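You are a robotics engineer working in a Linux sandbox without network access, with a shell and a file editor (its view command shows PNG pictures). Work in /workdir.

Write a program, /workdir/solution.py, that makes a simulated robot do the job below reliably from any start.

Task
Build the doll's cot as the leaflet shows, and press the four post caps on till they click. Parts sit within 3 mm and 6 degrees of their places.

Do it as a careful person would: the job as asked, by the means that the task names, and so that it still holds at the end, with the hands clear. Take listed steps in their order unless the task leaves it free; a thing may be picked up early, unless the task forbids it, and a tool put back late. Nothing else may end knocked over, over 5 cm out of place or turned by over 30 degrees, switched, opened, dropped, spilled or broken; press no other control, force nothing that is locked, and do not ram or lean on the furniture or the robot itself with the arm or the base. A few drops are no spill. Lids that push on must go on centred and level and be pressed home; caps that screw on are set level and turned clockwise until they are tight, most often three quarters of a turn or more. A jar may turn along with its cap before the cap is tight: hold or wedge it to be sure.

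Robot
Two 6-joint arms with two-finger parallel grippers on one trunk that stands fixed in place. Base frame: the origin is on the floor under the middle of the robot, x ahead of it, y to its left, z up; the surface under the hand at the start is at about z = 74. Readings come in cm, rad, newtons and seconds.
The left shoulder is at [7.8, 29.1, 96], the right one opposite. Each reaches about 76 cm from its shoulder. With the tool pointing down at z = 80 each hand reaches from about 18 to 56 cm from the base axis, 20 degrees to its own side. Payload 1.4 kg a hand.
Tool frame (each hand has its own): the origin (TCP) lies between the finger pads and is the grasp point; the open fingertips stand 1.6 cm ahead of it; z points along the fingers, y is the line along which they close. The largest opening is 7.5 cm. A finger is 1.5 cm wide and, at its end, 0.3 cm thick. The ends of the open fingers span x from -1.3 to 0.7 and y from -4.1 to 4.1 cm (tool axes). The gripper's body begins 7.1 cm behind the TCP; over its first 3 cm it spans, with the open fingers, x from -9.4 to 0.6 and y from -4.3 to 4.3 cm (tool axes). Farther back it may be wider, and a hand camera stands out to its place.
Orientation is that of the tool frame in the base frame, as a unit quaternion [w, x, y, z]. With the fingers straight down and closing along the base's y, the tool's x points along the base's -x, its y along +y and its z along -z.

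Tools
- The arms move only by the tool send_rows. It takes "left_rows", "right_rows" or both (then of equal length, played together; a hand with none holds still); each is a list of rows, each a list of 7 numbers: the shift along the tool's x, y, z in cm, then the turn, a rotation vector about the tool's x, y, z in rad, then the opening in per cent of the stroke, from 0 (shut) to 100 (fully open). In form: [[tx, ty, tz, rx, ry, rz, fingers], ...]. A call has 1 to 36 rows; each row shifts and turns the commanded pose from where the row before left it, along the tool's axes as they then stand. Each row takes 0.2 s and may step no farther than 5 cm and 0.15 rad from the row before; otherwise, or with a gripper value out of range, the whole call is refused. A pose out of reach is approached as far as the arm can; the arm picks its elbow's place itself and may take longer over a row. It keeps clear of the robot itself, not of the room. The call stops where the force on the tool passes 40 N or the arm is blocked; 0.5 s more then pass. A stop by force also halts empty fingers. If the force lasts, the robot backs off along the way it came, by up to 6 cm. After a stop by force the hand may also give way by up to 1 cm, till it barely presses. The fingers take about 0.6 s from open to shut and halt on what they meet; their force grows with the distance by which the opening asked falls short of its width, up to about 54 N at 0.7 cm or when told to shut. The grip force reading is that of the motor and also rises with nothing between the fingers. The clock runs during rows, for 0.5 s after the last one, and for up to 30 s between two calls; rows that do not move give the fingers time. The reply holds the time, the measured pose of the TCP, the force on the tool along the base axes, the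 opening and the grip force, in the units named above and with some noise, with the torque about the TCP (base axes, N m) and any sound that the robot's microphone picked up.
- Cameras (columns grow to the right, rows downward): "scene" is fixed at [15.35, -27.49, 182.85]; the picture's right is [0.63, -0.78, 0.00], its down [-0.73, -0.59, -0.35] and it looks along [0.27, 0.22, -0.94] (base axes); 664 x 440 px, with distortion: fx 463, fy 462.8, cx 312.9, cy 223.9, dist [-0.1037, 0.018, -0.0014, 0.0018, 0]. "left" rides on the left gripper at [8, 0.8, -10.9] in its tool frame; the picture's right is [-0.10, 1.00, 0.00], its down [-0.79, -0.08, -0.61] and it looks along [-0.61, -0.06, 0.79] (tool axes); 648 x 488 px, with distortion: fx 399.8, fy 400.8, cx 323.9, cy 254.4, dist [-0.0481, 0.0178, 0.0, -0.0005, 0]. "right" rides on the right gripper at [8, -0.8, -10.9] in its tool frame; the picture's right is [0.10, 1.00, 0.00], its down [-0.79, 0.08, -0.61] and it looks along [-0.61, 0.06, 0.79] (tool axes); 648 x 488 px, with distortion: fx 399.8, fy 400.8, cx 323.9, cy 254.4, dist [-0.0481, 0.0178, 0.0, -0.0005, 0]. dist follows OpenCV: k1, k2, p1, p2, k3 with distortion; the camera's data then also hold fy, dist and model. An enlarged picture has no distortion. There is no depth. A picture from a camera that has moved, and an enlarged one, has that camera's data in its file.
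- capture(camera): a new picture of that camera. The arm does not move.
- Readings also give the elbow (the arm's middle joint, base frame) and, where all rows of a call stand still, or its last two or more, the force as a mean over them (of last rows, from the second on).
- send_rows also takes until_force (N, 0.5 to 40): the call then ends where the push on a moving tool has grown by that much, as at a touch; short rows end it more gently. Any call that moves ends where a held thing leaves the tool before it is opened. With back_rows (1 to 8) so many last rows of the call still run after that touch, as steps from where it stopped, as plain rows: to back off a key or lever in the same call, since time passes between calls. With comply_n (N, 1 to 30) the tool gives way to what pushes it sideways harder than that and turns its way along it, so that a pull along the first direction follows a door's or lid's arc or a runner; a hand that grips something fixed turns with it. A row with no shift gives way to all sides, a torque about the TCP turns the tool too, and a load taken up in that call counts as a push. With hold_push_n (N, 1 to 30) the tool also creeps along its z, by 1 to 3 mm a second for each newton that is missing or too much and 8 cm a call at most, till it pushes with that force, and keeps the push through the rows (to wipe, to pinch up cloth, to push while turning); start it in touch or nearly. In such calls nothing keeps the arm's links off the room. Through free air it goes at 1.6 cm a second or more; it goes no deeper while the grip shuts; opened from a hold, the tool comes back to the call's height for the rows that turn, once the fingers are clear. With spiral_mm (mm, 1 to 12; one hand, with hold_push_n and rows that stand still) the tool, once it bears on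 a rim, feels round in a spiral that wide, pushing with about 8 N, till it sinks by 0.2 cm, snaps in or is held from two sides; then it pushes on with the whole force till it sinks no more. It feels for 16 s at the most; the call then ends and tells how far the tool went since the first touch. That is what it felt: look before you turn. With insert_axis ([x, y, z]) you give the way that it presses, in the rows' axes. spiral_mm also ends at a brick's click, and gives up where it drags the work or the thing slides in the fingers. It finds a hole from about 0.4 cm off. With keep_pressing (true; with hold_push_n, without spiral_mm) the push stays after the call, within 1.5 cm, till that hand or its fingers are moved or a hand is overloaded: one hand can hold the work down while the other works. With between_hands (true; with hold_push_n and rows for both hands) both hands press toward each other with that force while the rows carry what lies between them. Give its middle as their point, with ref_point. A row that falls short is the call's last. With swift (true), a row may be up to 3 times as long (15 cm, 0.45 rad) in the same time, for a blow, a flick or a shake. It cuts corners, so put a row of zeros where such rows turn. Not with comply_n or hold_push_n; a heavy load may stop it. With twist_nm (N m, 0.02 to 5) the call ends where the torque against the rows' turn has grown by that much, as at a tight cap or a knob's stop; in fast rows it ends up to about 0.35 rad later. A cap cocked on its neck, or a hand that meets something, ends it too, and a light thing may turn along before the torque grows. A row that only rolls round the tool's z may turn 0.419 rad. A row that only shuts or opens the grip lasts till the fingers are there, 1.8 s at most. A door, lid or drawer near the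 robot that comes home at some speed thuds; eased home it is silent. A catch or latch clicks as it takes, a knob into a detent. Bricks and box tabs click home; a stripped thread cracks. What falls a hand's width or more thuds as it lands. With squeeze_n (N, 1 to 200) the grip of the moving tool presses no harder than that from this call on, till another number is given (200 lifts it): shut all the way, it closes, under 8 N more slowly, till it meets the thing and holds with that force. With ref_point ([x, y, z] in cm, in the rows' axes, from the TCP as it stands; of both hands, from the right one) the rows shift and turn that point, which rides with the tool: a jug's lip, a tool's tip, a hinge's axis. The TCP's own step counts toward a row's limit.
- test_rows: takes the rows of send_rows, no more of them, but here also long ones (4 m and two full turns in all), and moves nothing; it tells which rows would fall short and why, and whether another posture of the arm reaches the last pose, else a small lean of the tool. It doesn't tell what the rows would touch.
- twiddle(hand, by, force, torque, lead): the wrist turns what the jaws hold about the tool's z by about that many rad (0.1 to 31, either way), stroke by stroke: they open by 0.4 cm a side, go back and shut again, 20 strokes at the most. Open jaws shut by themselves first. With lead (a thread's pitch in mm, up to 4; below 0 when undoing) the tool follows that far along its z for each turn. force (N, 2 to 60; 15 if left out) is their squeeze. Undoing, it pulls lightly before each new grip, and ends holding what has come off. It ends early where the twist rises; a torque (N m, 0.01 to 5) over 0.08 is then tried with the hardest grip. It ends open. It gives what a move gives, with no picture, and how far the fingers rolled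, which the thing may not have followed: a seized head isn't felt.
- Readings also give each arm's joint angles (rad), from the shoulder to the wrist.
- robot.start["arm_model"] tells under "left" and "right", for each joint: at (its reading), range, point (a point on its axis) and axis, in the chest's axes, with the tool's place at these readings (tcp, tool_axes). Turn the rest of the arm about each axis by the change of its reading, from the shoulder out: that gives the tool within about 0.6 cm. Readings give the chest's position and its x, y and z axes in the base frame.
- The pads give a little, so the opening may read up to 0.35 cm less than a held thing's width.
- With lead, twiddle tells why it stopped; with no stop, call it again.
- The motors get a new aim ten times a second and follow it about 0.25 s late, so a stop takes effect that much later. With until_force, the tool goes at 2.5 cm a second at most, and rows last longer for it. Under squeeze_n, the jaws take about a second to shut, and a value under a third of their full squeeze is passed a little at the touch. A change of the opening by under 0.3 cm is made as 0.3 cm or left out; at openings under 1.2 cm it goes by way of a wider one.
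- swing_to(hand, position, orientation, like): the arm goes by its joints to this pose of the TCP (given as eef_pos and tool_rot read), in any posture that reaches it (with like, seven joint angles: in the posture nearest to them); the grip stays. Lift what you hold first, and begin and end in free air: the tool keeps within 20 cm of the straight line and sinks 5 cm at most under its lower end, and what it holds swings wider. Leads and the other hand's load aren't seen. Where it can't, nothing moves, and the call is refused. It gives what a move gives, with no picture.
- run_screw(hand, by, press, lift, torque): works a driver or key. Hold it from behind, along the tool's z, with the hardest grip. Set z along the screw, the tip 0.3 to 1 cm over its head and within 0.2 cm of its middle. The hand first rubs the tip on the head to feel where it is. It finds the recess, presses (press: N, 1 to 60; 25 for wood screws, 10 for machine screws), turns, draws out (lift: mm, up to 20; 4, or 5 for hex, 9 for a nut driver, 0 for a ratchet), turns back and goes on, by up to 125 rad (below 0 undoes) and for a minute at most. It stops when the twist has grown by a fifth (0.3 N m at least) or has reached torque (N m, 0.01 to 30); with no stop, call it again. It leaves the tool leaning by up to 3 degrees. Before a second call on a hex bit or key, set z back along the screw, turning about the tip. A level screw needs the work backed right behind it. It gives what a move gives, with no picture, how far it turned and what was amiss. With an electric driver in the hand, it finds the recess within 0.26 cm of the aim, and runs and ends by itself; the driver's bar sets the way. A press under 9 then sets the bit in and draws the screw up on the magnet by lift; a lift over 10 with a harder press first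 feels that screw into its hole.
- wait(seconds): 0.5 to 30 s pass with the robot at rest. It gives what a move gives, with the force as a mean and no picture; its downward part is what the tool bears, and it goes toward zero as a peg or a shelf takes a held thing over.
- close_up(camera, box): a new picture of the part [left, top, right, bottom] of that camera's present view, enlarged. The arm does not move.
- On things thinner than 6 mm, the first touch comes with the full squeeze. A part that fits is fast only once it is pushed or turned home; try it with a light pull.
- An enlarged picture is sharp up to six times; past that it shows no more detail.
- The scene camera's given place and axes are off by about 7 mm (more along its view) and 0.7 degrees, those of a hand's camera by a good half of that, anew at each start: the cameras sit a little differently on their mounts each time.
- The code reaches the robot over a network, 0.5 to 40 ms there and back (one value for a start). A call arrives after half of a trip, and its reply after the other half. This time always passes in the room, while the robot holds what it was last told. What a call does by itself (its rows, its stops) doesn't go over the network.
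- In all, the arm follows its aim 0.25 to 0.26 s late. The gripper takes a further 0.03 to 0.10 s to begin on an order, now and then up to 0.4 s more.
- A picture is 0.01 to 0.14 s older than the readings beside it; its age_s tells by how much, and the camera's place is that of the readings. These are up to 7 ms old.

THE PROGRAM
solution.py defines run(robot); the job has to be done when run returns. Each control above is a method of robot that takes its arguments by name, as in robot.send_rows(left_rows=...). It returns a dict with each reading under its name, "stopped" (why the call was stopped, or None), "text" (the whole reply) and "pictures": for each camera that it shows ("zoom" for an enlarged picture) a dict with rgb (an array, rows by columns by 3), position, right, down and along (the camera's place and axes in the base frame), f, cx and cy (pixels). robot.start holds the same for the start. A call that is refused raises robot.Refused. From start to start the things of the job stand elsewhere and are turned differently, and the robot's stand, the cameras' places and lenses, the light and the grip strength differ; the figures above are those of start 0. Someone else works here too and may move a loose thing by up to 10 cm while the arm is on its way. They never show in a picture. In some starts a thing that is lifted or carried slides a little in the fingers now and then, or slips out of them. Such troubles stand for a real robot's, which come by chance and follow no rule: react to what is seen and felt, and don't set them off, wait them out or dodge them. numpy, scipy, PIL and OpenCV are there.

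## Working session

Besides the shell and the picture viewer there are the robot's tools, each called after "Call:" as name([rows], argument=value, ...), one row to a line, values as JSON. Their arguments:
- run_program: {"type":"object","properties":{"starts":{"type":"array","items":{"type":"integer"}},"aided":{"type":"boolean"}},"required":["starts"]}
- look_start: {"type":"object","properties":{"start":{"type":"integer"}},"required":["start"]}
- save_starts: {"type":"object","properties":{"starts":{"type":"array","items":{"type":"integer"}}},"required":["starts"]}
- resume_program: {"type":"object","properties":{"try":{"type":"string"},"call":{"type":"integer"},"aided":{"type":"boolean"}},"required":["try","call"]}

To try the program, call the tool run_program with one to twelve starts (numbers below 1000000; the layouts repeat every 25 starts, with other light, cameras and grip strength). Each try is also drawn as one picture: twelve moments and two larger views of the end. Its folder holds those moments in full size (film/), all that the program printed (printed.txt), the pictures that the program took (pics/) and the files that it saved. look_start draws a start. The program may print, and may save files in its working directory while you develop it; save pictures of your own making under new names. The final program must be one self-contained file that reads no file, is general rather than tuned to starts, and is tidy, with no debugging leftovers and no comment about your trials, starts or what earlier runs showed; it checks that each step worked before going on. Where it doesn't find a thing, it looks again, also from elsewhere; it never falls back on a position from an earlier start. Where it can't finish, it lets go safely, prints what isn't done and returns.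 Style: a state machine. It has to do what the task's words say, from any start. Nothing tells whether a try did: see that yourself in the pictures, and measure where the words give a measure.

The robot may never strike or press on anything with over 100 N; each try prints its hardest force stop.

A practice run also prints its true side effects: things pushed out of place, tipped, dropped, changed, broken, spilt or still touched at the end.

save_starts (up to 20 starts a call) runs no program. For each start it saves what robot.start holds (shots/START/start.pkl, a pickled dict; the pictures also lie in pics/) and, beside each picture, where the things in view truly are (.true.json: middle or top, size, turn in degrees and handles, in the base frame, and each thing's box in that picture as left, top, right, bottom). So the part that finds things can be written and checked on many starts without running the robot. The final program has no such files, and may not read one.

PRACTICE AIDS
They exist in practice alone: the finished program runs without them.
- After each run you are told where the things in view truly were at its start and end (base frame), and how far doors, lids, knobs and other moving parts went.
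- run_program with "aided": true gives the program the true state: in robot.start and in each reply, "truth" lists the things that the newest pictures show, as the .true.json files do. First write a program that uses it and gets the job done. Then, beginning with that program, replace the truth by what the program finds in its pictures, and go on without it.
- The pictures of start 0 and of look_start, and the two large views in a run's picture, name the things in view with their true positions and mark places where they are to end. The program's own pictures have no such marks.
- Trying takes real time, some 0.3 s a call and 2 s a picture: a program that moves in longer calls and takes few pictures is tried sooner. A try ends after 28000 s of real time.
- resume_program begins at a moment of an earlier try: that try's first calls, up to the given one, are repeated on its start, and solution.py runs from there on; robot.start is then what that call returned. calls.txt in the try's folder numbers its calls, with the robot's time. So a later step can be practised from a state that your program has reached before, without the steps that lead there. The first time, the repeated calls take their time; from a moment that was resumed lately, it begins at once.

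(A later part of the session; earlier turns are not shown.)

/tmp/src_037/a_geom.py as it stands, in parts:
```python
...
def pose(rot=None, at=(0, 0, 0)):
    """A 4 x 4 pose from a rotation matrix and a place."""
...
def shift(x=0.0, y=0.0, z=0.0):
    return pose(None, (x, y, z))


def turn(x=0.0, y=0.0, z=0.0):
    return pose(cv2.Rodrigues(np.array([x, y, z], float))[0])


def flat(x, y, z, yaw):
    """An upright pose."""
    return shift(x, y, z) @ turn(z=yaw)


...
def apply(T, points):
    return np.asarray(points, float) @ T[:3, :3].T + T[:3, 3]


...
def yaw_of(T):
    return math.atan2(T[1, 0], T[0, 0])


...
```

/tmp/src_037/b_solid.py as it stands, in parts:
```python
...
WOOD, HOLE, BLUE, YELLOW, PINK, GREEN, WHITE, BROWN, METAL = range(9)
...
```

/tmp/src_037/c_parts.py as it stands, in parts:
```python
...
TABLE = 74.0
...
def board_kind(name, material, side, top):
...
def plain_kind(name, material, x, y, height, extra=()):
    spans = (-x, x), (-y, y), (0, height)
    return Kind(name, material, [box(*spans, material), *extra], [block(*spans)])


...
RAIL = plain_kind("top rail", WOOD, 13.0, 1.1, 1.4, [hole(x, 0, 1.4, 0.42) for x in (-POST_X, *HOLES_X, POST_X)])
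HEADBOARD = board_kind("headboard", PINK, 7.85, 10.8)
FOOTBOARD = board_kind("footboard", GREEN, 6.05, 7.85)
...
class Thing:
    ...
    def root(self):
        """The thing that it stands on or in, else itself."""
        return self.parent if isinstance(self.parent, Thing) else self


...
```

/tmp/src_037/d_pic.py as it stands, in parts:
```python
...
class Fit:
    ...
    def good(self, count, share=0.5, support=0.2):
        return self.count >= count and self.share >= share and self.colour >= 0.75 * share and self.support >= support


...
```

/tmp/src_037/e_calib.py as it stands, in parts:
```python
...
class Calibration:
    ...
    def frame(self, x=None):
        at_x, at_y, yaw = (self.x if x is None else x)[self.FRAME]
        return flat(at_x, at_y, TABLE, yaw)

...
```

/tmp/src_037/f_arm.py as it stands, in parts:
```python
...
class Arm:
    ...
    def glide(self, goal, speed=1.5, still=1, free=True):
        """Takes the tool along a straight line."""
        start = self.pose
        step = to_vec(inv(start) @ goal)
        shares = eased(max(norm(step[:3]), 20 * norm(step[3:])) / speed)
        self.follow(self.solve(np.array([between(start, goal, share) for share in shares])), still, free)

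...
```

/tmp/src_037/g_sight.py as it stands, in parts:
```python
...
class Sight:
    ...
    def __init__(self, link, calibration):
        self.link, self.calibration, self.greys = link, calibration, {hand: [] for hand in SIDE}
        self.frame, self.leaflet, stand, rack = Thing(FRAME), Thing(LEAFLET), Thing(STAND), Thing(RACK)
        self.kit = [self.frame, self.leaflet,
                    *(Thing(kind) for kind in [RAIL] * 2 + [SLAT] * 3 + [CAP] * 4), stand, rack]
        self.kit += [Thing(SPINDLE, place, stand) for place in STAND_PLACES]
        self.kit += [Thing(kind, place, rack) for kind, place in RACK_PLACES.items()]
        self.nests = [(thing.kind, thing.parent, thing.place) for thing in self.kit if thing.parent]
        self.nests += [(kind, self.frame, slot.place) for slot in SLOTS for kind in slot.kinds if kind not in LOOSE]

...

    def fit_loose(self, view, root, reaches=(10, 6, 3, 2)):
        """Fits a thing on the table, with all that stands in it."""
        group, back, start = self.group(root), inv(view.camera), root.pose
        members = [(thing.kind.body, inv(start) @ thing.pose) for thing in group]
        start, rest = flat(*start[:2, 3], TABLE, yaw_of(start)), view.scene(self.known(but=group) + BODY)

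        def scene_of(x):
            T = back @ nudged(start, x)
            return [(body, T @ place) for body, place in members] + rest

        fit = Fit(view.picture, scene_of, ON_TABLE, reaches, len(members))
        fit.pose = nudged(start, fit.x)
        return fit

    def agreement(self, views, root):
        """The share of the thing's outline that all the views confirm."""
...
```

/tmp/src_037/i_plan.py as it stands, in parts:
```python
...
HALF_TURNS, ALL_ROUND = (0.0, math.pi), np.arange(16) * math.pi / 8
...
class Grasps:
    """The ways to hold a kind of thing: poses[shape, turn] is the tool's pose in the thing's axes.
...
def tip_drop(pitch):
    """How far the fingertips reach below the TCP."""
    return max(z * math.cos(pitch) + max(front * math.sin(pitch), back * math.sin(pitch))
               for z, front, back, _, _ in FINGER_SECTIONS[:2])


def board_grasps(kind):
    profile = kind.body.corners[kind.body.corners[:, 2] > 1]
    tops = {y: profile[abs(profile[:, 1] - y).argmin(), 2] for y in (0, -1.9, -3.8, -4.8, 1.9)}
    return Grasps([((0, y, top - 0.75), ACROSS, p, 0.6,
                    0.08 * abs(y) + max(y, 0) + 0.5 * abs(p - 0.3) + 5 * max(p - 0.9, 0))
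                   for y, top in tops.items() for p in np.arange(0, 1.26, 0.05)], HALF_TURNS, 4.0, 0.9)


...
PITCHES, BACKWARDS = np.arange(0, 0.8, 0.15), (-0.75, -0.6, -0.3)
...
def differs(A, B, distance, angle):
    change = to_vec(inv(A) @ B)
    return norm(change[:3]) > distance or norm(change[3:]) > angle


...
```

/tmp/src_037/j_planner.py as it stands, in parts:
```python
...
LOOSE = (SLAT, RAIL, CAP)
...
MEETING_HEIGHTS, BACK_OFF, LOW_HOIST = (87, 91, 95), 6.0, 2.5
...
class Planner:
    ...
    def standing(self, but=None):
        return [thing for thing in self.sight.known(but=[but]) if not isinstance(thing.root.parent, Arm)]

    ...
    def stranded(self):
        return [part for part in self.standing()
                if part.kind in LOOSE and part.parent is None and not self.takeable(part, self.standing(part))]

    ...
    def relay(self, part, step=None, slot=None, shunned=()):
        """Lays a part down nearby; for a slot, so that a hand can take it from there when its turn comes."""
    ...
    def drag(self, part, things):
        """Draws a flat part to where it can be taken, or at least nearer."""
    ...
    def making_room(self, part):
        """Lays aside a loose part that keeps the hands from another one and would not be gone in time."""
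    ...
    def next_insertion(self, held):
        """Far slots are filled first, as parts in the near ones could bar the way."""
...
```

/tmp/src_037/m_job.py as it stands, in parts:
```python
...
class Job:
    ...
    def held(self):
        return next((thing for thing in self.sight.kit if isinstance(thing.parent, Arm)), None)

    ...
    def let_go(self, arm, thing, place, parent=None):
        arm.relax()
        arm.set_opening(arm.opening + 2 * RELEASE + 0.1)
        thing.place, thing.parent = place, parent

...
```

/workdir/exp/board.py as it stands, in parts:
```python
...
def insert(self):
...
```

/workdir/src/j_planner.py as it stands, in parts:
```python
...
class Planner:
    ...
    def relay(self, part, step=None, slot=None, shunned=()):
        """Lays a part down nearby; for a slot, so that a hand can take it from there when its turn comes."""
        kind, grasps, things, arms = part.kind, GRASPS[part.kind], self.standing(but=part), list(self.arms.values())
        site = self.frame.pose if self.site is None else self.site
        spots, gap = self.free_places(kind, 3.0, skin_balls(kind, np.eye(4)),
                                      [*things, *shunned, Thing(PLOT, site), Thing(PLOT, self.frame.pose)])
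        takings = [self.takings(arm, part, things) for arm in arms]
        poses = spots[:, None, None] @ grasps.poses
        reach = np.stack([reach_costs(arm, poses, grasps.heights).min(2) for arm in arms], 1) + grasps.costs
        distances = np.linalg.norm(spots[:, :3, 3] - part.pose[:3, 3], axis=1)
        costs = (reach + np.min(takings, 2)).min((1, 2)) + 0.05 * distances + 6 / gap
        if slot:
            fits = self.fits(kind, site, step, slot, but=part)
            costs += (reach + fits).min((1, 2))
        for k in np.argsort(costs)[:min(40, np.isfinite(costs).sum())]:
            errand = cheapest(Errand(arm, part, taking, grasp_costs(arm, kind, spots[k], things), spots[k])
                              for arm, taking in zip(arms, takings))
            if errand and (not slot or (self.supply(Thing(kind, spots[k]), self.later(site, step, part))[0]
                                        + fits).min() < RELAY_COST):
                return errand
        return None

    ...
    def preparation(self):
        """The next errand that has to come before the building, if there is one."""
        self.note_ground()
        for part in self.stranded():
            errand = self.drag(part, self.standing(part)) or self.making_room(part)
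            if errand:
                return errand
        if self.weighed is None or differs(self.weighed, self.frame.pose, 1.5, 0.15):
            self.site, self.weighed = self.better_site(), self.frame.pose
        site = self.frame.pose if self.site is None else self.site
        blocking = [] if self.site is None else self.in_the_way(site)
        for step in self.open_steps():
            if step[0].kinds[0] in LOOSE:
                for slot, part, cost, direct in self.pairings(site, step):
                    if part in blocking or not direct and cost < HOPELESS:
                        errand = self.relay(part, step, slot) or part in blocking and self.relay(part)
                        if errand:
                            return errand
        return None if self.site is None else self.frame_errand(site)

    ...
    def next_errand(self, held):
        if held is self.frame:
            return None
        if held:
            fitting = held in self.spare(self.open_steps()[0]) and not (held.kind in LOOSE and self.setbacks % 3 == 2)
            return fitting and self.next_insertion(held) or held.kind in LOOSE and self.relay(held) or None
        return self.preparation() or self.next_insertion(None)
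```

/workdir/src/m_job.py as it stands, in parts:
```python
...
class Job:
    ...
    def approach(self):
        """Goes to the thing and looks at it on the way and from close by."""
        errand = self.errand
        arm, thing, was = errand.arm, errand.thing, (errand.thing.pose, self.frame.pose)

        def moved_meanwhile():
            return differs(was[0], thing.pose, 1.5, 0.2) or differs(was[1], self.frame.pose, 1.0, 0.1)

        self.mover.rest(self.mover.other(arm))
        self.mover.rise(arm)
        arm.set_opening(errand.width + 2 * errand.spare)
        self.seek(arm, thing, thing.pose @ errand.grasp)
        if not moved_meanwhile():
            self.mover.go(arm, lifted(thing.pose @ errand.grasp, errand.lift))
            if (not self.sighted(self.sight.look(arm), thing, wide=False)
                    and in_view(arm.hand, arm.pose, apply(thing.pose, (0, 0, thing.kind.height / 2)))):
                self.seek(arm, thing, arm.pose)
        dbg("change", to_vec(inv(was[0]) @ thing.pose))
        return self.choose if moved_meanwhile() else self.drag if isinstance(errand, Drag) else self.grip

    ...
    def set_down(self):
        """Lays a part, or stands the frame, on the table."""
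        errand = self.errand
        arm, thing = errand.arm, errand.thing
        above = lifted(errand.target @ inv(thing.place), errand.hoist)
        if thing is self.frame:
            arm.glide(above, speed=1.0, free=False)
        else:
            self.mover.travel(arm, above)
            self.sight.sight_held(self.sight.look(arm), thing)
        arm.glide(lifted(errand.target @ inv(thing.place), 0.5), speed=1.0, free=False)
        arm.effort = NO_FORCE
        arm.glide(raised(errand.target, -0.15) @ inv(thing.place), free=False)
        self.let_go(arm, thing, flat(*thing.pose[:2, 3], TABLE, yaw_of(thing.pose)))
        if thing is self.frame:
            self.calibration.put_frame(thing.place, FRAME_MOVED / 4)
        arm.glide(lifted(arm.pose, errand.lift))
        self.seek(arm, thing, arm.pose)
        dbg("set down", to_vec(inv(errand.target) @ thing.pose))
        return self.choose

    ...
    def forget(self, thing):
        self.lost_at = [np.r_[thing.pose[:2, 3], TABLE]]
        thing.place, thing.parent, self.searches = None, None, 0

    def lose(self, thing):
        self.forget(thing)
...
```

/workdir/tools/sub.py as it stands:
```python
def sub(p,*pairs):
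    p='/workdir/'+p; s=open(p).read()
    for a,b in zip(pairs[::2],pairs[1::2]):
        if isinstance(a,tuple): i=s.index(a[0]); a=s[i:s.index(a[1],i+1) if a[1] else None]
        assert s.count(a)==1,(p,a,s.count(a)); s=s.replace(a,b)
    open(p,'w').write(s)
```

```bash
cd /workdir; cat src/i_plan.py; cat src/l_moves.py | sed -n 1,104p
```

```text
# ---------------------------------------------------------------- grasps and places

LEAST_GAP = 0.12  # between a hand and what it passes on its way straight up or down
HALF_TURNS, ALL_ROUND = (0.0, math.pi), np.arange(16) * math.pi / 8
ACROSS = math.pi / 2


class Slot:
    """A part's place in the frame. On its way down the part enters a guide at each of the heights `entries`."""

    def __init__(self, kinds, x, y, z, *entries):
        self.kinds, self.place, self.entries = kinds, shift(x, y, z), entries
        self.heights = np.linspace(0, entries[0] + 1.5, 2 + int(entries[0] / 2))


BOARDS = (HEADBOARD, FOOTBOARD)
STEPS = [[Slot((SLAT,), x, 0, 3.8, 1.2, 0.75) for x in (-6.8, 0, 6.8)],
         [Slot(BOARDS, s * POST_X, 0, RAIL_TOP, PIN_TOP - RAIL_TOP, POST_TOP - RAIL_TOP) for s in BOTH],
         [Slot((SPINDLE,), x, s * POST_Y, RAIL_TOP - TENON, TENON) for s in BOTH for x in HOLES_X],
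         [Slot((RAIL,), 0, s * POST_Y, POST_TOP, PIN_TOP - POST_TOP) for s in BOTH],
         [Slot((CAP,), sx * POST_X, sy * POST_Y, 14.9, PIN_TOP - 14.9) for sx in BOTH for sy in BOTH]]
SLOTS = [slot for step in STEPS for slot in step]


def built(site, step, but=None, slack=0.0):
    """The cot at a site as it is when a step is done."""
    slots = SLOTS[:SLOTS.index(step[-1]) + 1]
    parts = [Thing(slot.kinds[0], site @ slot.place, slack=slack) for slot in slots if slot is not but]
    return [Thing(FRAME, site, slack=slack)] + parts


class Grasps:
    """The ways to hold a kind of thing: poses[shape, turn] is the tool's pose in the thing's axes.

    A shape is (place, heading, pitch, width, cost); the turns are those that leave the thing as it was.
    """

    def __init__(self, shapes, turns, lift, spare):
        self.poses = np.array([[turn(z=t) @ tool_pose(*shape[:3]) for t in turns] for shape in shapes])
        self.pitches, self.widths, self.costs = np.array([shape[2:] for shape in shapes]).T
        self.heights, self.spare = np.linspace(0, lift, 3), spare


def tip_drop(pitch):
    """How far the fingertips reach below the TCP."""
    return max(z * math.cos(pitch) + max(front * math.sin(pitch), back * math.sin(pitch))
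               for z, front, back, _, _ in FINGER_SECTIONS[:2])


def board_grasps(kind):
    profile = kind.body.corners[kind.body.corners[:, 2] > 1]
    tops = {y: profile[abs(profile[:, 1] - y).argmin(), 2] for y in (0, -1.9, -3.8, -4.8, 1.9)}
    return Grasps([((0, y, top - 0.75), ACROSS, p, 0.6,
                    0.08 * abs(y) + max(y, 0) + 0.5 * abs(p - 0.3) + 5 * max(p - 0.9, 0))
                   for y, top in tops.items() for p in np.arange(0, 1.26, 0.05)], HALF_TURNS, 4.0, 0.9)


def lifted(poses, height):
    """Poses straight above; but a tool that leans backwards, as under the robot's edge, withdraws along its fingers."""
    along = poses[..., :3, 2] / np.minimum(poses[..., 2, 2:3], -0.5)
    return moved(poses, height * np.where(poses[..., 2, :1] > 0.25, along, (0, 0, 1)))


PITCHES, BACKWARDS = np.arange(0, 0.8, 0.15), (-0.75, -0.6, -0.3)
GRASPS = {
    SLAT: Grasps([((0, -y, 0.15 + tip_drop(p)), ACROSS, p, 3.6, cost + p)
                  for y, cost in ((0, 0), (1.5, 0.15), (3, 0.3), (4.4, 1.5)) for p in (*PITCHES, 0.5, 0.55, 0.84)]
                 + [((0, y, 0.15 + tip_drop(p)), ACROSS, p, 3.6, 2 + 0.3 * y - p)
                    for y in (0, 2, 4) for p in BACKWARDS], HALF_TURNS, 4.0, 0.8),
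    RAIL: Grasps([((-x, 0, 0.2 + tip_drop(p)), 0, p, 2.2, 0.15 * x + p + 6 * (x > 5))
                  for x in (0, 2.3, 4.6, 9.4, 11.5) for p in PITCHES]
                 + [((x, 0, 0.2 + tip_drop(p)), 0, p, 2.2, 2 + 0.15 * x - p + 6 * (x > 5))
                    for x in (0, 2.3, 4.6, 7.6, 9.4) for p in BACKWARDS], HALF_TURNS, 4.0, 0.8),
    HEADBOARD: board_grasps(HEADBOARD),
    FOOTBOARD: board_grasps(FOOTBOARD),
    SPINDLE: Grasps([((0, 0, 9.0 - 1.5 * p), 0, p, 1.24, 1.5 * p) for p in np.arange(0, 0.95, 0.15)],
                    ALL_ROUND, 3.5, 0.8),
    CAP: Grasps([((-0.8 * math.sin(p), 0, 0.3 + tip_drop(p)), 0, p, 2.3, 1.5 * abs(p) + (p < 0))
                 for p in (*BACKWARDS, -0.68, -0.5, *PITCHES, 0.68)], np.arange(24) * math.pi / 12, 4.0, 0.9),
    FRAME: Grasps([((x, s * 5.9, 2.65 + tip_drop(p)), 0, p, 3.2, 0.3 * x) for s in BOTH
                   for x, p in ((0.4, 0.0), (1.4, 0.1), (3.6, 0.3), (5.2, 0.45), (6.2, 0.55), (6.8, 0.65))],
                  HALF_TURNS, 6.0, 0.9)}
RELEASE = 0.45  # how far each finger backs off to let go
PASSING_COST, RELAY_COST, AWKWARD, HOPELESS = 8.0, 8.0, 11.0, 100.0
FINGERTIPS = np.array([(x, y, 1.6) for x in FINGER_SECTIONS[0, 1:3] for y in (-0.22, 0.22)])


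class Dip:
    """How a part goes in between two guides: cocked, with one corner first, set `inset` clear of its guide's end.

    Then that corner is drawn home and the other one swayed down: `sway` has the first corner's depth and shift,
    and the part's roll and yaw about it. The corner nearer to the arm leads, or for a grasp in the middle the
    `far` one.
    """

    def __init__(self, half, inset, sway, far=False):
        self.half, self.inset, self.roll, self.far = half, inset, sway[0][2], far
        self.sway = np.vstack([np.linspace(a, b, 4, endpoint=False) for a, b in zip(sway, sway[1:])])

    def corners(self, grasp):
        """The two corners, the leading one first."""
        side = 1 if (grasp[1, 0] < 0) != (self.far and abs(grasp[1, 3]) < 0.8) else -1
        return np.array([(0, s * self.half, 0) for s in BOTH]) * side

    def cocked(self, grasp, x, y, roll, yaw=0.0):
        first = self.corners(grasp)[0]
        inward = -np.sign(first[1])
        return shift(*first + (x, inward * y, 0)) @ turn(x=inward * roll) @ turn(z=yaw) @ shift(*-first)


DIPS = dict.fromkeys(BOARDS, Dip(5.75, 0.1, [
    (-0.5, -0.3, 0.05, 0), (-0.6, -0.3, 0.045, 0.03), (-0.65, -0.3, 0.04, 0),
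    (-0.7, -0.3, 0.035, -0.03), (-0.8, -0.2, 0.03, 0), (-0.9, -0.1, 0.015, 0)]))
DIPS[SLAT] = Dip(5.2, 0.3, [
    (-0.55, 0.0, 0.12, 0), (-0.65, -0.35, 0.11, 0), (-0.7, -0.35, 0.06, 0),
    (-0.75, -0.25, 0.045, 0.03), (-0.75, -0.2, 0.03, -0.03), (-0.8, -0.1, 0.0, 0)], far=True)
COCKED = {kind: np.array([[way.cocked(grasp, 0, 0, way.roll) for grasp in turns] for turns in GRASPS[kind].poses])
          for kind, way in DIPS.items()}


class Hooks:
    """Poses of the shut hand with its fingertips just behind an edge of a flat part, with `spots` and `normals`."""

    def __init__(self, kind, count):
        (x, y), poses, spots, normals = kind.half, [], [], []
        shares = np.linspace(-1, 1, count) * (1 - 1.9 / max(x, y))
        edges = [(0, x, y * share) for share in (shares if y > x else [0])]
        edges += [(ACROSS, y, x * share) for share in (shares if x > y else [0])]
        for (facing, out, along), half_turn in itertools.product(edges, HALF_TURNS):
            edge = turn(z=facing + half_turn) @ shift(out, along, kind.height)
            for swerve, lean, roll in itertools.product(np.linspace(-1.2, 1.2, 9), (0.3, 0.55, 0.75, 0.9, 1.0),
                                                        np.arange(-2, 3) * math.pi / 4):
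                T = tool_pose((0, 0, 0), swerve, lean) @ turn(z=roll)
                tips, run = apply(T, FINGERTIPS), 0.5 / math.tan(1.38 - lean)
                tip = np.array([0.45 + run * math.cos(swerve), run * math.sin(swerve), -0.5])
                poses.append(edge @ moved(T, tip - [tips[:, 0].min(), tips[:, 1].mean(), tips[:, 2].min()]))
                spots.append(edge[:3, 3])
                normals.append(edge[:3, 0])
        self.poses, self.spots, self.normals = np.array(poses)[:, None], np.array(spots), np.array(normals)


HOOKS = {SLAT: Hooks(SLAT, 3), RAIL: Hooks(RAIL, 7)}


def pinch_costs(room_left, least, scale):
    """Costs that rise steeply as the room for errors runs out."""
    share = scale / np.maximum(room_left, least)
    return np.where(room_left > least, share + share ** 2, np.inf)


def reach_costs(arm, poses, heights):
    """How awkward each pose and the way straight up from it is for an arm; infinite where it is out of reach."""
    q = arm.solve(np.array([lifted(poses, height) for height in (heights[0], heights[-1])]))
    return pinch_costs(room(q).min(0), LEAST_ROOM, 1.7) + 0.1 * q[0, ..., 5] ** 2 + arm.shyness(q[0])


def gap_costs(hand, poses, heights, openings, things, wanted=True):
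    """How tight the room for the hand is at poses[shape, turn] and on the way up; infinite where it would touch."""
    gap, wanted = np.zeros(poses.shape[:2]), np.broadcast_to(wanted, poses.shape[:2])
    for opening in np.unique(openings):
        some, balls = wanted & (openings == opening)[:, None], hand_balls(hand, opening)
        if some.any():
            stack = [lifted(poses[some], height) for height in heights]
            least = np.minimum(clearance(stack, balls, things, 2.0), clearance(stack, guarded(balls), BODY, 2.0))
            gap[some] = least.reshape(len(heights), -1).min(0) * (height_over_table(poses[some], balls) > 0)
    return pinch_costs(gap, LEAST_GAP, 0.55)


def grasp_costs(arm, kind, place, things, heights=None):
    """The cost of each grasp of a thing at this place: to take it, or with `heights` to put it there."""
    grasps = GRASPS[kind]
    openings = grasps.widths + 2 * (grasps.spare if heights is None else RELEASE)
    poses = raised(place, max(TABLE - place[..., 2, 3].min(), 0)) @ grasps.poses
    heights = grasps.heights if heights is None else heights
    costs = reach_costs(arm, poses, heights)
    for height in (heights[0], heights[-1]):
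        some = np.isfinite(costs)
        costs[some] += np.where(motor_clearance(arm.hand, lifted(poses[some], height), things, 1.0) > 0.6, 0, np.inf)
    costs = costs + gap_costs(arm.hand, poses, heights, openings, things, np.isfinite(costs))
    # Fingers that lean backwards lie low over the table, where they could meet a neighbour as they shut.
    low = np.isfinite(costs) & (grasps.pitches[:, None] < 0)
    return costs + np.where(low, gap_costs(arm.hand, poses, (0,), grasps.widths, things, low) / 4, 0)


@functools.cache
def fitting_costs(hand, kind, slot):
    """How tight each grasp is at a slot when the rest of its step is in place."""
    site, grasps, step = shift(50, 0, TABLE), GRASPS[kind], next(step for step in STEPS if slot in step)
    return gap_costs(hand, site @ slot.place @ grasps.poses, slot.heights, grasps.widths + 2 * RELEASE,
                     built(site, step, slot))


@functools.cache
def passing_costs(kind):
    """The cost of passing a board from each shape of grasp to each other one: the hands have to lean apart."""
    grasps = GRASPS[kind]
    back = np.array([(np.interp(-z, -FINGER_SECTIONS[:, 0], FINGER_SECTIONS[:, 2]), 0, z, 1)
                     for z in np.linspace(1.6, -12, 28)])
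    backs = (back @ grasps.poses.swapaxes(-1, -2))[..., 1:3]
    gap = np.array([np.linalg.norm(own[:, None, None] - backs[:, 1], axis=-1).min((0, 2)) for own in backs[:, 0]])
    leans = np.add.outer(grasps.pitches, grasps.pitches)
    apart = -np.add.outer(grasps.poses[:, 0, 1, 3], grasps.poses[:, 0, 1, 3])
    return np.where((apart > np.maximum(3.7, 17 * (1.62 - leans))) & (gap > 1.8), PASSING_COST, np.inf)


def only(costs, shape, turn):
    """Costs that allow just one grasp."""
    costs = np.full_like(costs, np.inf)
    costs[shape, turn] = 0
    return costs


def differs(A, B, distance, angle):
    change = to_vec(inv(A) @ B)
    return norm(change[:3]) > distance or norm(change[3:]) > angle


def flat_places(xs, ys, height, yaws):
    return np.array([flat(x, y, height, yaw) for x, y, yaw in itertools.product(xs, ys, yaws)])


class Errand:
    """The best way for an arm to take a thing and put it somewhere, from the costs of the grasps at both ends.

    `target` is where the thing ends: in the frame's axes if it goes into a slot, else in the room's.
    There the other arm takes it over if the errand has a `sequel`.
    """

    def __init__(self, arm, thing, taking, putting, target, slot=None):
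        grasps = GRASPS[thing.kind]
        costs = grasps.costs + taking.min(1) + putting.min(1)
        shape = costs.argmin()
        self.arm, self.thing, self.slot, self.cost, self.sequel = arm, thing, slot, costs[shape], None
        self.grasp = grasps.poses[shape, taking[shape].argmin()]
        self.target = target @ grasps.poses[shape, putting[shape].argmin()] @ inv(self.grasp)
        self.width, self.spare = grasps.widths[shape], grasps.spare
        self.lift = self.hoist = grasps.heights[-1]  # of the empty hand, and of the thing


class Drag:
    """A plan to hook a flat part with the fingertips and draw it along the table to `target`."""

    width, spare, lift, slot, sequel = 0.0, 0.0, 4.0, None, None

    def __init__(self, arm, thing, grasp, target, cost):
        self.arm, self.thing, self.grasp, self.target, self.cost = arm, thing, grasp, target, cost


def cheapest(errands):
    return min((errand for errand in errands if errand and np.isfinite(errand.cost)), key=lambda errand: errand.cost,
               default=None)


# ---------------------------------------------------------------- getting about

OVERHEAD = 18.0  # the hands travel this high over the table, clear of the cot wherever it stands
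DISTANCES = (21, 26, 32, 39, 48, 60)  # of a camera from what it looks at
SIGHTLINES = [[(0, -0.2, 1)], [(0, -0.45, 1), (-0.45, -0.3, 1), (0.45, -0.3, 1)]]  # in its axes, the better ones first


class NoWay(Trouble):
    """There is no free way to a pose."""


class Mover:
    """Takes the hands through the room, clear of the things and of each other."""

    def __init__(self, arms, sight):
        self.arms, self.sight = arms, sight

    def other(self, arm):
        return next(other for other in self.arms.values() if other is not arm)

    def load(self, arm):
        return [thing for thing in self.sight.kit if arm in (thing.parent, thing.root.parent)]

    def balls(self, arm):
        """The hand and what it holds."""
        return np.vstack([hand_balls(arm.hand, arm.opening)]
                         + [skin_balls(thing.kind, inv(arm.pose) @ thing.pose) for thing in self.load(arm)])

    def obstacles(self, arm):
        return self.sight.known(but=self.load(arm)) + self.other(arm).limbs() + BODY

    def go(self, arm, *goals):
        """Takes a hand to the first of some poses to which there is a way, and tells which."""
        for k, goal in enumerate(goals):
            way = route(arm, goal, self.balls(arm), self.obstacles(arm))
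            if way is not None:
                arm.swing(way)
                return k
        raise NoWay(f"the {arm.hand} arm finds no free way")

    def visit(self, arm, poses, costs):
        """Takes a hand to about the cheapest of some poses, and tells which."""
        best = np.argsort(costs)[:6]
        self.rise(arm)
        return best[self.go(arm, *poses[best])]

    def rise(self, arm):
        """Takes a hand up from among the things."""
        poses, balls = np.array([arm.pose, *escapes(arm.hand, arm.pose)]), self.balls(arm)
        efforts = np.linalg.norm((poses - arm.pose) * [25, 25, 25, 1], axis=(1, 2))
        scores = np.minimum(height_over_table(poses, balls), OVERHEAD) - 0.15 * efforts
        usable = (room(arm.solve(poses)) > 1.5) & (gaps(arm.hand, poses, balls, self.obstacles(arm)) > 1.5)
        if usable.any() and scores[usable].max() > scores[0] + 1:
            with contextlib.suppress(NoWay):
                self.go(arm, poses[usable][scores[usable].argmax()])

    def travel(self, arm, goal):
        self.rise(arm)
        self.go(arm, goal)

    def rest(self, arm):
        if differs(arm.pose, rest_pose(arm.hand), 4.0, 0.3):
            self.travel(arm, rest_pose(arm.hand))

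    def free_viewpoints(self, arm, target, height=OVERHEAD):
        """Poses from which a hand can look at a point; if it can, with its lowest part so high over the table."""
        balls, found = self.balls(arm), np.zeros((0, 4, 4))
        for sightlines in SIGHTLINES:
            poses = viewpoints(arm, target, DISTANCES, sightlines)
            if self.sight.leaflet.place is None:
                poses = poses[(poses[:, 2, 3] > 102) | (poses[:, 0, 3] < 42)]
            poses = poses[gaps(arm.hand, poses, balls, self.obstacles(arm)) > 2.6]
            joints = chain(arm.hand, arm.solve(poses))[0]
            forearms = [moved(np.tile(np.eye(4), (len(poses), 1, 1)), at)
                        for at in (joints[:, 2:4].mean(1), joints[:, 3])]
            apart = clearance(forearms, np.array([(0, 0, 0, 5.0)]), self.other(arm).limbs()).reshape(2, -1).min(0)
            found = np.vstack([found, poses[apart > 1]])
            if len(found) > 5:
                break
        if not len(found):
            raise Trouble(f"the {arm.hand} hand finds no place to look from")
        heights = height_over_table(found, balls)
        return found[heights >= min(height, np.sort(heights)[-6:][0])]

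    def openness(self, arm, poses, target, things):
        """How far the camera's line of sight to a point keeps from some things, and that line."""
        lines = (poses @ MOUNT[arm.hand])[:, :3, 3] - target
        shares = np.linspace(0.1, 0.95, 14) ** 1.3
        along = np.array([shift(*target + share * line) for line in lines for share in shares])
        return clearance(along, np.zeros((1, 4)), things, 3.0).reshape(len(poses), -1).min(1), lines

    def lookouts(self, arm, target, near, things=()):
        """Views of a point past some things from up to three different poses, the handiest for a later pose first."""
        poses = self.free_viewpoints(arm, target)
        postures, (clear, lines) = arm.solve(poses), self.openness(arm, poses, target, things)
        costs = np.linalg.norm(postures - arm.solve(near), axis=1) + 0.02 * np.linalg.norm(lines, axis=1) - 0.3 * clear
        costs += 6 * np.maximum(1.6 - self.openness(arm, poses, target, BODY)[0], 0)
        for _ in range(3):
            best = self.visit(arm, poses, costs)
            yield self.sight.look(arm)
            costs += 3 * np.maximum(1 - np.linalg.norm(postures - postures[best], axis=1) / 0.8, 0)
```

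```bash
cd /workdir; sed -n 1,131p src/j_planner.py; grep -n "class Fit" -A48 src/d_pic.py; grep -n "def hole" -A8 src/b_solid.py; cat exp/all.py; grep -n "LOOSE" src/*.py | cut -c1-60
```

```text
# ---------------------------------------------------------------- what to do next

LOOSE = (SLAT, RAIL, CAP)
FOOTPRINT = np.array([(x, y, z, 1.6) for x in np.linspace(-POST_X, POST_X, 9) for y in np.linspace(-POST_Y, POST_Y, 5)
                      for z in (1, 6, 14)])
MEETINGS = flat_places(range(24, 45, 5), range(-12, 13, 6), 0, np.arange(24) * math.pi / 12)
MEETING_HEIGHTS, BACK_OFF, LOW_HOIST = (87, 91, 95), 6.0, 2.5


def matched(costs):
    """The rows and columns of the cheapest one-to-one pairs, and their costs."""
    costs = np.minimum(costs, HOPELESS)
    rows, columns = optimize.linear_sum_assignment(costs)
    return rows, columns, costs[rows, columns]


def step_of(part):
    return next(step for step in STEPS if part.kind in step[0].kinds)


class Planner:
    """Picks the next errand. Parts that cannot be taken when their turn comes are laid handy first,
    and the frame is moved to another `site` if some slot cannot be reached where it stands."""

    def __init__(self, arms, sight):
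        self.arms, self.sight, self.frame = arms, sight, sight.frame
        self.filled, self.site, self.weighed, self.ground = {}, None, None, np.zeros((0, 2))
        self.setbacks, self.dice = 0, np.random.default_rng(0)

    def open_slots(self, step):
        return [slot for slot in step if slot not in self.filled]

    def open_steps(self):
        return [step for step in STEPS if self.open_slots(step)]

    def spare(self, step):
        return [thing for thing in self.sight.known(but=self.filled.values()) if thing.kind in step[0].kinds]

    def standing(self, but=None):
        return [thing for thing in self.sight.known(but=[but]) if not isinstance(thing.root.parent, Arm)]

    def left_over(self, step, but=None):
        """What stands round the cot when a step begins."""
        used = [kind for earlier in STEPS[:STEPS.index(step)] for kind in earlier[0].kinds]
        return [thing for thing in self.standing(but) if thing.root is not self.frame and thing.kind not in used]

    def later(self, site, step, part):
        """What may stand round a part when its turn comes."""
        return self.left_over(step, part) + built(site, step, slack=0.5)

    def note_ground(self):
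        """There is table wherever a thing has stood, and in between."""
        feet = [apply(thing.pose, thing.kind.body.corners[thing.kind.body.corners[:, 2] < 1])
                for thing in self.standing() if thing.parent is None]
        self.ground = np.vstack([self.ground, np.vstack(feet)[:, :2]])
        self.ground = self.ground[ConvexHull(self.ground).vertices]

    def on_table(self, kind, places):
        edges = ConvexHull(self.ground).equations
        corners = np.array([(sx * kind.half[0], sy * kind.half[1], 0, 1) for sx in BOTH for sy in BOTH])
        corners = corners @ places.transpose(0, 2, 1)
        return (corners[..., :2] @ edges[:, :2].T + edges[:, 2]).max((1, 2)) < (1.6 if kind in HOOKS else 0.5)

    def free_places(self, kind, pitch, balls, things):
        """Places on the table with room for a thing, and how much room there is."""
        yaws = np.arange(0, max(kind.symmetry - 0.1, 0.1), math.pi / 12)
        places = flat_places(np.arange(22, 62, pitch), np.arange(-56, 30, pitch), TABLE, yaws)
        places = places[self.on_table(kind, places)]
        gap = clearance(places, balls, things, 6.0)
        return places[gap > 1.5], gap[gap > 1.5]

    # ---- costs

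    def varied(self, costs):
        """After a setback, other ways than the best ones get a chance."""
        return costs + self.dice.uniform(0, min(self.setbacks, 3), costs.shape)

    def takings(self, arm, part, things):
        if isinstance(part.parent, Arm):
            apart = np.linalg.norm((GRASPS[part.kind].poses - inv(part.place)) * [10, 10, 10, 1], axis=(2, 3))
            return np.where((apart == apart.min()) & (part.parent is arm), 0.0, np.inf)
        return self.varied(grasp_costs(arm, part.kind, part.pose, things))

    def puttings(self, arm, kind, site, slot, things):
        costs = grasp_costs(arm, kind, site @ slot.place, things, slot.heights)
        if kind in DIPS:
            cocked, heights = site @ slot.place @ COCKED[kind], (slot.entries[1] - 0.6, slot.heights[-1])
            costs = np.maximum(costs, grasp_costs(arm, kind, cocked, things, heights))
        return np.where(GRASPS[kind].pitches[:, None] < 0, np.inf, self.varied(costs))

    def cot_at(self, site, slack=0.0):
        """The frame and what is in it now, as they would stand at a site."""
        return [Thing(thing.kind, site @ inv(self.frame.pose) @ thing.pose, slack=slack)
                for thing in self.sight.group(self.frame)]

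    def takeable(self, part, things):
        return any(grasp_costs(arm, part.kind, part.pose, things).min() < AWKWARD for arm in self.arms.values())

    def stranded(self):
        return [part for part in self.standing()
                if part.kind in LOOSE and part.parent is None and not self.takeable(part, self.standing(part))]

    def supply(self, part, things):
        """The cost of getting a part into each hand in each shape of grasp: at once, and by any means."""
        grasps = GRASPS[part.kind]
        direct = np.array([self.takings(arm, part, things).min(1) for arm in self.arms.values()]) + grasps.costs
        if part.kind in BOARDS:
            return direct, np.minimum(direct, (direct[::-1, :, None] + passing_costs(part.kind)).min(1) + grasps.costs)
        return direct, np.minimum(direct, RELAY_COST + grasps.costs)

    def fits(self, kind, site, step, slot, but=None):
        """The cost of setting a part in, for each hand and each shape of grasp."""
        things = self.left_over(step, but) + built(site, step, slot)
        return np.array([self.puttings(arm, kind, site, slot, things).min(1) for arm in self.arms.values()])

    @staticmethod
    def totals(parts, supplies, fits):
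        """The least cost of each part at each slot."""
        return np.array([[(supply + fit[part.kind]).min((1, 2)) for part, supply in zip(parts, supplies)]
                         for fit in fits])

    def pairings(self, site, step):
        """A part for each open slot: (slot, part, cost, whether it can go there at once), with the frame at a site."""
        slots, parts = self.open_slots(step), self.spare(step)
        supplies = [self.supply(part, self.later(site, step, part)) for part in parts]
        fits = [{kind: self.fits(kind, site, step, slot) for kind in slot.kinds} for slot in slots]
        costs = self.totals(parts, supplies, fits).reshape(len(slots), -1, 2)
        return [(slots[i], parts[j], cost, costs[i, j, 0] <= cost) for i, j, cost in zip(*matched(costs[..., 1]))]

179:class Fit:
180-    """Moves the first bodies of `scene_of(x)` till their outlines lie on the picture's edges.
181-
182-    x is drawn to zero with the spreads `sigma`; `reaches` are the search widths in turn. `share` is the part of
183-    the outlines that the picture confirms, `colour` the part that has the right colour too, and `support` the
184-    share for the way of moving that is confirmed least.
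185-    """
186-
187-    def __init__(self, picture, scene_of, sigma, reaches=(12, 6, 3, 2), tracked=1, start=None):
188-        sigma = np.asarray(sigma, float)
189-        self.x = np.zeros(len(sigma)) if start is None else start
190-        held = np.diag(sigma ** -2.0)
191-        for reach in reaches:
192-            scene = scene_of(self.x)
193-            self.outlines = [Outline(picture, scene, i).search(reach) for i in range(tracked)]
194-            found, coloured, faint = (joined(self.outlines, name) for name in ("found", "coloured", "faint"))
195-            trust, miss = np.where(coloured, 0.25, 0.1 * found), self.misses(scene)
196-            changes = [self.misses(scene_of(self.x + 1e-4 * e)) - miss for e in np.diag(sigma)]
197-            slope = np.array(changes).T / (1e-4 * sigma)
198-            for scale in (reach / 2, reach / 4, max(reach / 6, 0.5)):
199-                weight = trust / (1 + (miss / scale) ** 2) ** 2 / max(scale, 1.0) ** 2
200-                self.info = slope.T @ (slope * weight[:, None]) + held
201-                self.x = self.x - np.linalg.solve(self.info, slope.T @ (weight * miss) + held @ self.x)
202-                miss = self.misses(scene_of(self.x))
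203-        self.scene = scene_of(self.x)
204-        hit = found & (abs(miss) < 1.2)
205-        due = hit | ~faint
206-        self.count, self.hits, self.share = due.sum(), hit.sum(), hit.sum() / max(due.sum(), 1)
207-        self.colour = (hit & coloured).sum() / max((~faint).sum(), 1)
208-        self.support = linalg.eigh(slope[hit].T @ slope[hit] + held, slope[due].T @ slope[due] + held,
209-                                   eigvals_only=True)[0]
210-
211-    def misses(self, scene):
212-        return np.concatenate([o.misses(scene[o.index][1]) for o in self.outlines])
213-
214-    def good(self, count, share=0.5, support=0.2):
215-        return self.count >= count and self.share >= share and self.colour >= 0.75 * share and self.support >= support
216-
217-
218-def slide(picture, scene, reach=60, rolls=(0.0,), shrink=2, tracked=1):
219-    """The turn before the camera that best lays the first bodies' outlines on their colours, and its score."""
220-    outlines = [Outline(picture, scene, i, most=200) for i in range(tracked)]
221-    pixels, across, materials, faint = (joined(outlines, name) for name in ("pixels", "across", "materials", "faint"))
222-    used = np.flatnonzero((materials != HOLE) & ~faint)
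223-    if len(used) < 10:
224-        return np.eye(4), 0.0
225-    used = used[np.linspace(0, len(used) - 1, min(len(used), 500 // shrink)).astype(int)]
226-    pixels, across, materials = pixels[used], across[used], materials[used]
227-    r = max(int(reach / shrink), 1)
63:def hole(x, y, z, radius):
64-    return round_solid(x, y, [(radius, z - 0.02), (radius, z + 0.004)], HOLE, sides=14)
65-
66-
67-def cast(scene, rays):
68-    """Depth and material of what each ray from the camera meets in a list of (body, pose in the camera)."""
69-    depth, material = np.full(len(rays), np.inf), np.full(len(rays), NOTHING)
70-    for body, T in scene:
71-        origin, local = inv(T)[:3, 3], rays @ T[:3, :3]
END = lambda job: print("filled", len(job.planner.filled), CALLS, PICS, round(time.process_time()-T0))
src/g_sight.py:57:        self.nests += [(kind, self.frame, 
src/j_planner.py:5:LOOSE = (SLAT, RAIL, CAP)
src/j_planner.py:103:                if part.kind in LOOSE a
src/j_planner.py:142:        supplies = [self.supply(part, [
src/j_planner.py:153:                if thing.kind in LOOSE 
src/j_planner.py:180:            cot, fixed = self.cot_at(si
src/j_planner.py:193:        fixed = [thing for thing in sel
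src/j_planner.py:199:                      for thing in self
src/j_planner.py:285:        loose = [other for other in sel
src/j_planner.py:352:            if step[0].kinds[0] in LOOS
src/j_planner.py:388:            fitting = held in self.spar
src/j_planner.py:389:            return fitting and self.nex
```

```bash
cd /workdir; cat > /tmp/e.py <<'E'
import sys; sys.path.insert(0,'tools')
from sub import sub
sub('src/c_parts.py', '''HEADBOARD = board_kind("headboard"''', '''TIPPED = plain_kind("tipped rail", WOOD, 13.0, 0.7, 2.2)
TURNED_OVER = {RAIL: TIPPED, TIPPED: RAIL}
HEADBOARD = board_kind("headboard"''')
sub('src/g_sight.py', '''        self.nests = [(thing.kind''', '''        self.astray = set()  # what has once been lost, and may have fallen over
        self.nests = [(thing.kind''',
'''    def fit_loose(self, view, root, reaches=(10, 6, 3, 2)):
        """Fits a thing on the table, with all that stands in it."""
''', '''    def fit_loose(self, view, root, reaches=(10, 6, 3, 2)):
        """Fits a thing on the table. A rail that has been astray is tried both flat and on its edge."""
        fit, kind = self.fit_group(view, root, reaches), root.kind
        if root in self.astray and kind in TURNED_OVER:
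            root.kind = TURNED_OVER[kind]
            other = self.fit_group(view, root, reaches)
            dbg("  either", kind.name, fit.hits, fit.count, round(fit.colour, 2), "or", other.hits, other.count, round(other.colour, 2))
            if other.good(30, 0.6) and 2 * other.hits - other.count > 2 * fit.hits - fit.count:
                return other
            root.kind = kind
        return fit

    def fit_group(self, view, root, reaches):
        """Fits a thing on the table, with all that stands in it."""
''')
sub('src/i_plan.py', '''    HEADBOARD: board_grasps(HEADBOARD),''', '''    TIPPED: Grasps([((-x, 0, 1.0 + tip_drop(p)), 0, p, 1.4, 0.3 * x + p) for x in (0, 2.3, 4.6, 9.4) for p in PITCHES],
                   HALF_TURNS, 4.0, 0.8),
    HEADBOARD: board_grasps(HEADBOARD),''')
sub('src/j_planner.py', '''MEETING_HEIGHTS, BACK_OFF''', '''# A rail on its edge is let go leaning so far to either side that it falls flat.
LEANING = np.array([turn(z=t) @ shift(y=-1.1, z=0.35) @ turn(x=-0.85) @ shift(y=-0.7) for t in HALF_TURNS])
MEETING_HEIGHTS, BACK_OFF''',
'''        takings = [self.takings(arm, part, things) for arm in arms]
        poses = spots''', '''        if kind is TIPPED:
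            spots, gap = (spots[:, None] @ LEANING).reshape(-1, 4, 4), np.repeat(gap, len(LEANING))
        takings = [self.takings(arm, part, things) for arm in arms]
        poses = spots''',
'''        for part in self.stranded():
            errand = self.drag(part, self.standing(part)) or self.making_room(part)
''', '''        for part in self.standing():
            errand = part.kind is TIPPED and self.relay(part)
            if errand:
                return errand
        for part in self.stranded():
            errand = self.drag(part, self.standing(part)) or self.making_room(part)
''',
'''            return fitting and self.next_insertion(held) or held.kind in LOOSE and self.relay(held) or None''',
'''            return fitting and self.next_insertion(held) or held.kind in (*LOOSE, TIPPED) and self.relay(held) or None''')
sub('src/m_job.py', '''        arm, thing, was = errand.arm, errand.thing, (errand.thing.pose, self.frame.pose)

        def moved_meanwhile():
            return differs(was[0], thing.pose, 1.5, 0.2) or differs(was[1], self.frame.pose, 1.0, 0.1)
''', '''        arm, thing, kind, was = errand.arm, errand.thing, errand.thing.kind, (errand.thing.pose, self.frame.pose)

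        def moved_meanwhile():
            return (thing.kind is not kind or differs(was[0], thing.pose, 1.5, 0.2)
                    or differs(was[1], self.frame.pose, 1.0, 0.1))
''',
'''        self.let_go(arm, thing, flat(*thing.pose[:2, 3], TABLE, yaw_of(thing.pose)))
''', '''        lowered = thing.pose
        self.let_go(arm, thing, flat(*lowered[:2, 3], TABLE, yaw_of(lowered)))
        if thing.kind is TIPPED:
            arm.glide(arm.pose @ shift(z=-2.5), free=False)
            thing.kind, thing.place = RAIL, flat(*apply(lowered, (0, 0, TIPPED.height))[:2], TABLE, yaw_of(lowered))
''',
'''        thing.place, thing.parent, self.searches = None, None, 0
''', '''        thing.place, thing.parent, self.searches = None, None, 0
        self.sight.astray.add(thing)
''')
E
python3 /tmp/e.py; grep -n "def yaw_of" -A3 src/a_geom.py; grep -n "def between" -A6 src/a_geom.py; sed -n 1,60p src/h_route.py; grep -n "def find_aim" -A12 src/f_arm.py; cat tools/dbg.py | head -40; awk '{print $1,$2,$4}' runs/037_start603/calls.txt | awk '$2>1380 && $2<1560' | awk 'NR%6==0' | tr '\n' ';'
```

```text
75:def yaw_of(T):
76-    return math.atan2(T[1, 0], T[0, 0])
77-
78-
103:def between(A, B, share):
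104-    """The pose that lies a share of the way from A to B."""
105-    T = A @ turn(*(share * rotvec(inv(A) @ B)))
106-    T[:3, 3] = A[:3, 3] + share * (B[:3, 3] - A[:3, 3])
107-    return T
108-
109-


# ---------------------------------------------------------------- ways through the room

LEAST_ROOM = 0.35  # how near a planned pose may come to the arm's limits


def azimuth(hand, point):
    return math.atan2(point[1] - shoulder(hand)[1], point[0] - shoulder(hand)[0])


def fan_pose(hand, heading, radius=24.0, height=100.0, pitch=0.0):
    """A pose high over the near part of the table, facing away from the shoulder."""
    return tool_pose((*shoulder(hand)[:2] + radius * np.array([math.cos(heading), math.sin(heading)]), height),
                     heading, pitch)


def rest_pose(hand):
    return fan_pose(hand, -0.45 * SIDE[hand])


def gaps(hand, poses, balls, things, enough=4.0):
    """The least room round a hand, its load and its wrist at some poses."""
    return np.min([clearance(poses, balls, things, enough), motor_clearance(hand, poses, things, enough),
                   height_over_table(poses, balls)], 0)


def viewpoints(arm, target, distances, sightlines):
    """Poses in reach from which the hand's camera looks down at a point, along one of some lines past its fingers."""
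    poses = []
    for swerve, pitch in itertools.product(np.linspace(-1.5, 1.5, 11), np.arange(-0.6, 0.9, 0.2)):
        T = tool_pose((0, 0, 0), azimuth(arm.hand, target) + swerve, pitch)
        poses += [moved(T, target - apply(T @ MOUNT[arm.hand], distance * unit(line))) for distance in distances
                  for line in sightlines]
    poses = np.array(poses)
    return poses[room(arm.solve(poses)) > 1.5]


def in_view(hand, T, point):
    """Whether the camera has a point in its picture, on the near side of the fingers, with the tool at this pose."""
    x, y, z = apply(inv(T @ MOUNT[hand]), point)
    return abs(x) < 0.6 * z and -0.5 * z < y < 0.1 * z


def escapes(hand, T):
    """Poses where a way may begin or end: above and behind a pose, and ahead of it if it is at the robot's edge."""
    inward, back = -unit((T[:3, 3] - shoulder(hand)) * [1, 1, 0]), unit(T[:3, 0] * [1, 1, 0] - T[:3, 2] * [1, 1, 0])
    ways, poses = [0 * back, 4 * inward, 10 * inward, 18 * inward, 5 * back, 12 * back], []
    if T[0, 3] < 32 and T[2, 3] < TABLE + 12:
        ways += [np.array([ahead, 0, 0]) for ahead in (5, 11)]
    for height, way in itertools.product((0, 2.5, 5, 9, 14, 19), ways):
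        away = moved(T, way + [0, 0, height])
        poses += [away, nudged(away, np.r_[0, 0, 0, 0.35 * np.cross((0, 0, 1), inward)])]
    return poses[2:]


def route(arm, goal, balls, things):
    """Postures up to a goal between which moves by the joints keep the balls clear of the things; or None."""
    hand = arm.hand
    fan = [fan_pose(hand, SIDE[hand] * heading, *rest) for heading in (-0.5, -0.1, 0.3, 0.7, 1.0)
112:    def find_aim(self):
113-        """After a stop the commanded pose is unknown: commands the pose where the tool is."""
114-        self.aim, self.play = self.q, np.zeros(6)
115-        self.link.call("swing_to", hand=self.hand, position=self.reading("eef_pos"),
116-                       orientation=self.reading("tool_rot"), like=self.reading("joint angles"))
117-
118-    def follow(self, path, still=0, free=True):
119-        """Runs through these joint angles; each joint is led by as much as its friction makes it trail."""
120-        aims, lead, last, run = [], np.clip(self.lead, -self.friction, self.friction), self.q, np.zeros(6)
121-        for q in path:
122-            run = np.where((q - last) * run >= 0, run, 0) + q - last
123-            lead = np.where(abs(run) > 0.001, np.sign(run) * self.friction, lead)
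124-            aims.append(q + lead + self.strain(q, *self.effort))
import cv2, numpy as np, pickle, json, sys, glob
sys.path.insert(0,'/workdir/tools')
from mont import mont
np.set_printoptions(precision=3,suppress=True,linewidth=170)
def load(*names):
    ns={}
    if not names: names=[f.split('/')[-1][:-3] for f in sorted(glob.glob('/workdir/src/*.py'))]
    [exec(compile(open(f'/workdir/src/{n}.py').read(),f'/workdir/src/{n}.py','exec'),ns) for n in names]
    return ns
def loadpic(path):
    d=json.load(open(path.replace('.png','.json'))); d['rgb']=cv2.imread(path)[:,:,::-1]; return d
def draw(ns,pic,scene,outlines=(),k=2,wire=True):
    im=cv2.resize(pic.rgb[:,:,::-1].astype(np.uint8),None,fx=k,fy=k,interpolation=cv2.INTER_CUBIC)
    P=lambda p:(int(round((p[0]+0.5)*k-0.5)),int(round((p[1]+0.5)*k-0.5)))
    if wire:
      for body,T in scene:
        if not len(body.samples): continue
        pts=ns['apply'](T,body.samples[:,:3]); px=pic.project(pts); ok=pic.inside(px)&(pts[:,2]>1)
        n=body.samples[:,6:].reshape(-1,2,3)@T[:3,:3].T; fc=np.einsum('nij,nj->ni',n,pts)<0
        ok&=(fc[:,0]!=fc[:,1])|((n[:,0]*n[:,1]).sum(1)<0.8)
        d,_=ns['cast'](scene,ns['unit'](pts[ok])); vis=d>np.linalg.norm(pts[ok],axis=1)-0.1
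        for p in px[ok][vis]: cv2.circle(im,P(p),1,(255,255,0),-1)
    for o in outlines:
        m=np.full(len(o.points),9.); m[o.found]=abs(o.misses(scene[o.index][1]))[o.found]
        px=pic.project(ns['apply'](scene[o.index][1],o.points))
        for p,e in zip(px,m): cv2.circle(im,P(p),1,(0,255,0) if e<1 else (0,0,255),-1)
    return im
import io
def loadjob(ns,path):
    u=pickle.Unpickler(open(path,'rb')); u.persistent_load=lambda k: None if k in("ROBOT","NONE") else ns['SLOTS'][k] if isinstance(k,int) else ns[k]
    return u.load()
def truth_of(s):
    th={}
    for c in ['scene','left','right']:
        for t in json.load(open(f'/workdir/shots/{s%25}/pics/000_{c}.true.json'))['things']: th[(t['name'],tuple(t['centre']))]=t
    return list(th.values())
def runpic(run,n):
    fs=sorted(glob.glob(f'/workdir/runs/{run}/pics/*.png')); return fs[n]
def views_of(ns,d,cal):
    fs=[f for f in sorted(glob.glob(d+'/pics/*.png'),key=lambda f:int(f.split('/')[-1].split('_')[0])) if not f.split('/')[-1].startswith('000')]
999 1399.7 send_rows;1005 1415.8 send_rows;1011 1431.6 send_rows;1017 1450.0 send_rows;1023 1460.5 send_rows;1029 1473.0 capture;1035 1484.8 send_rows;1041 1497.6 capture;1047 1513.6 send_rows;1053 1526.5 capture;1059 1544.7 capture;1065 1556.5 send_rows;
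```

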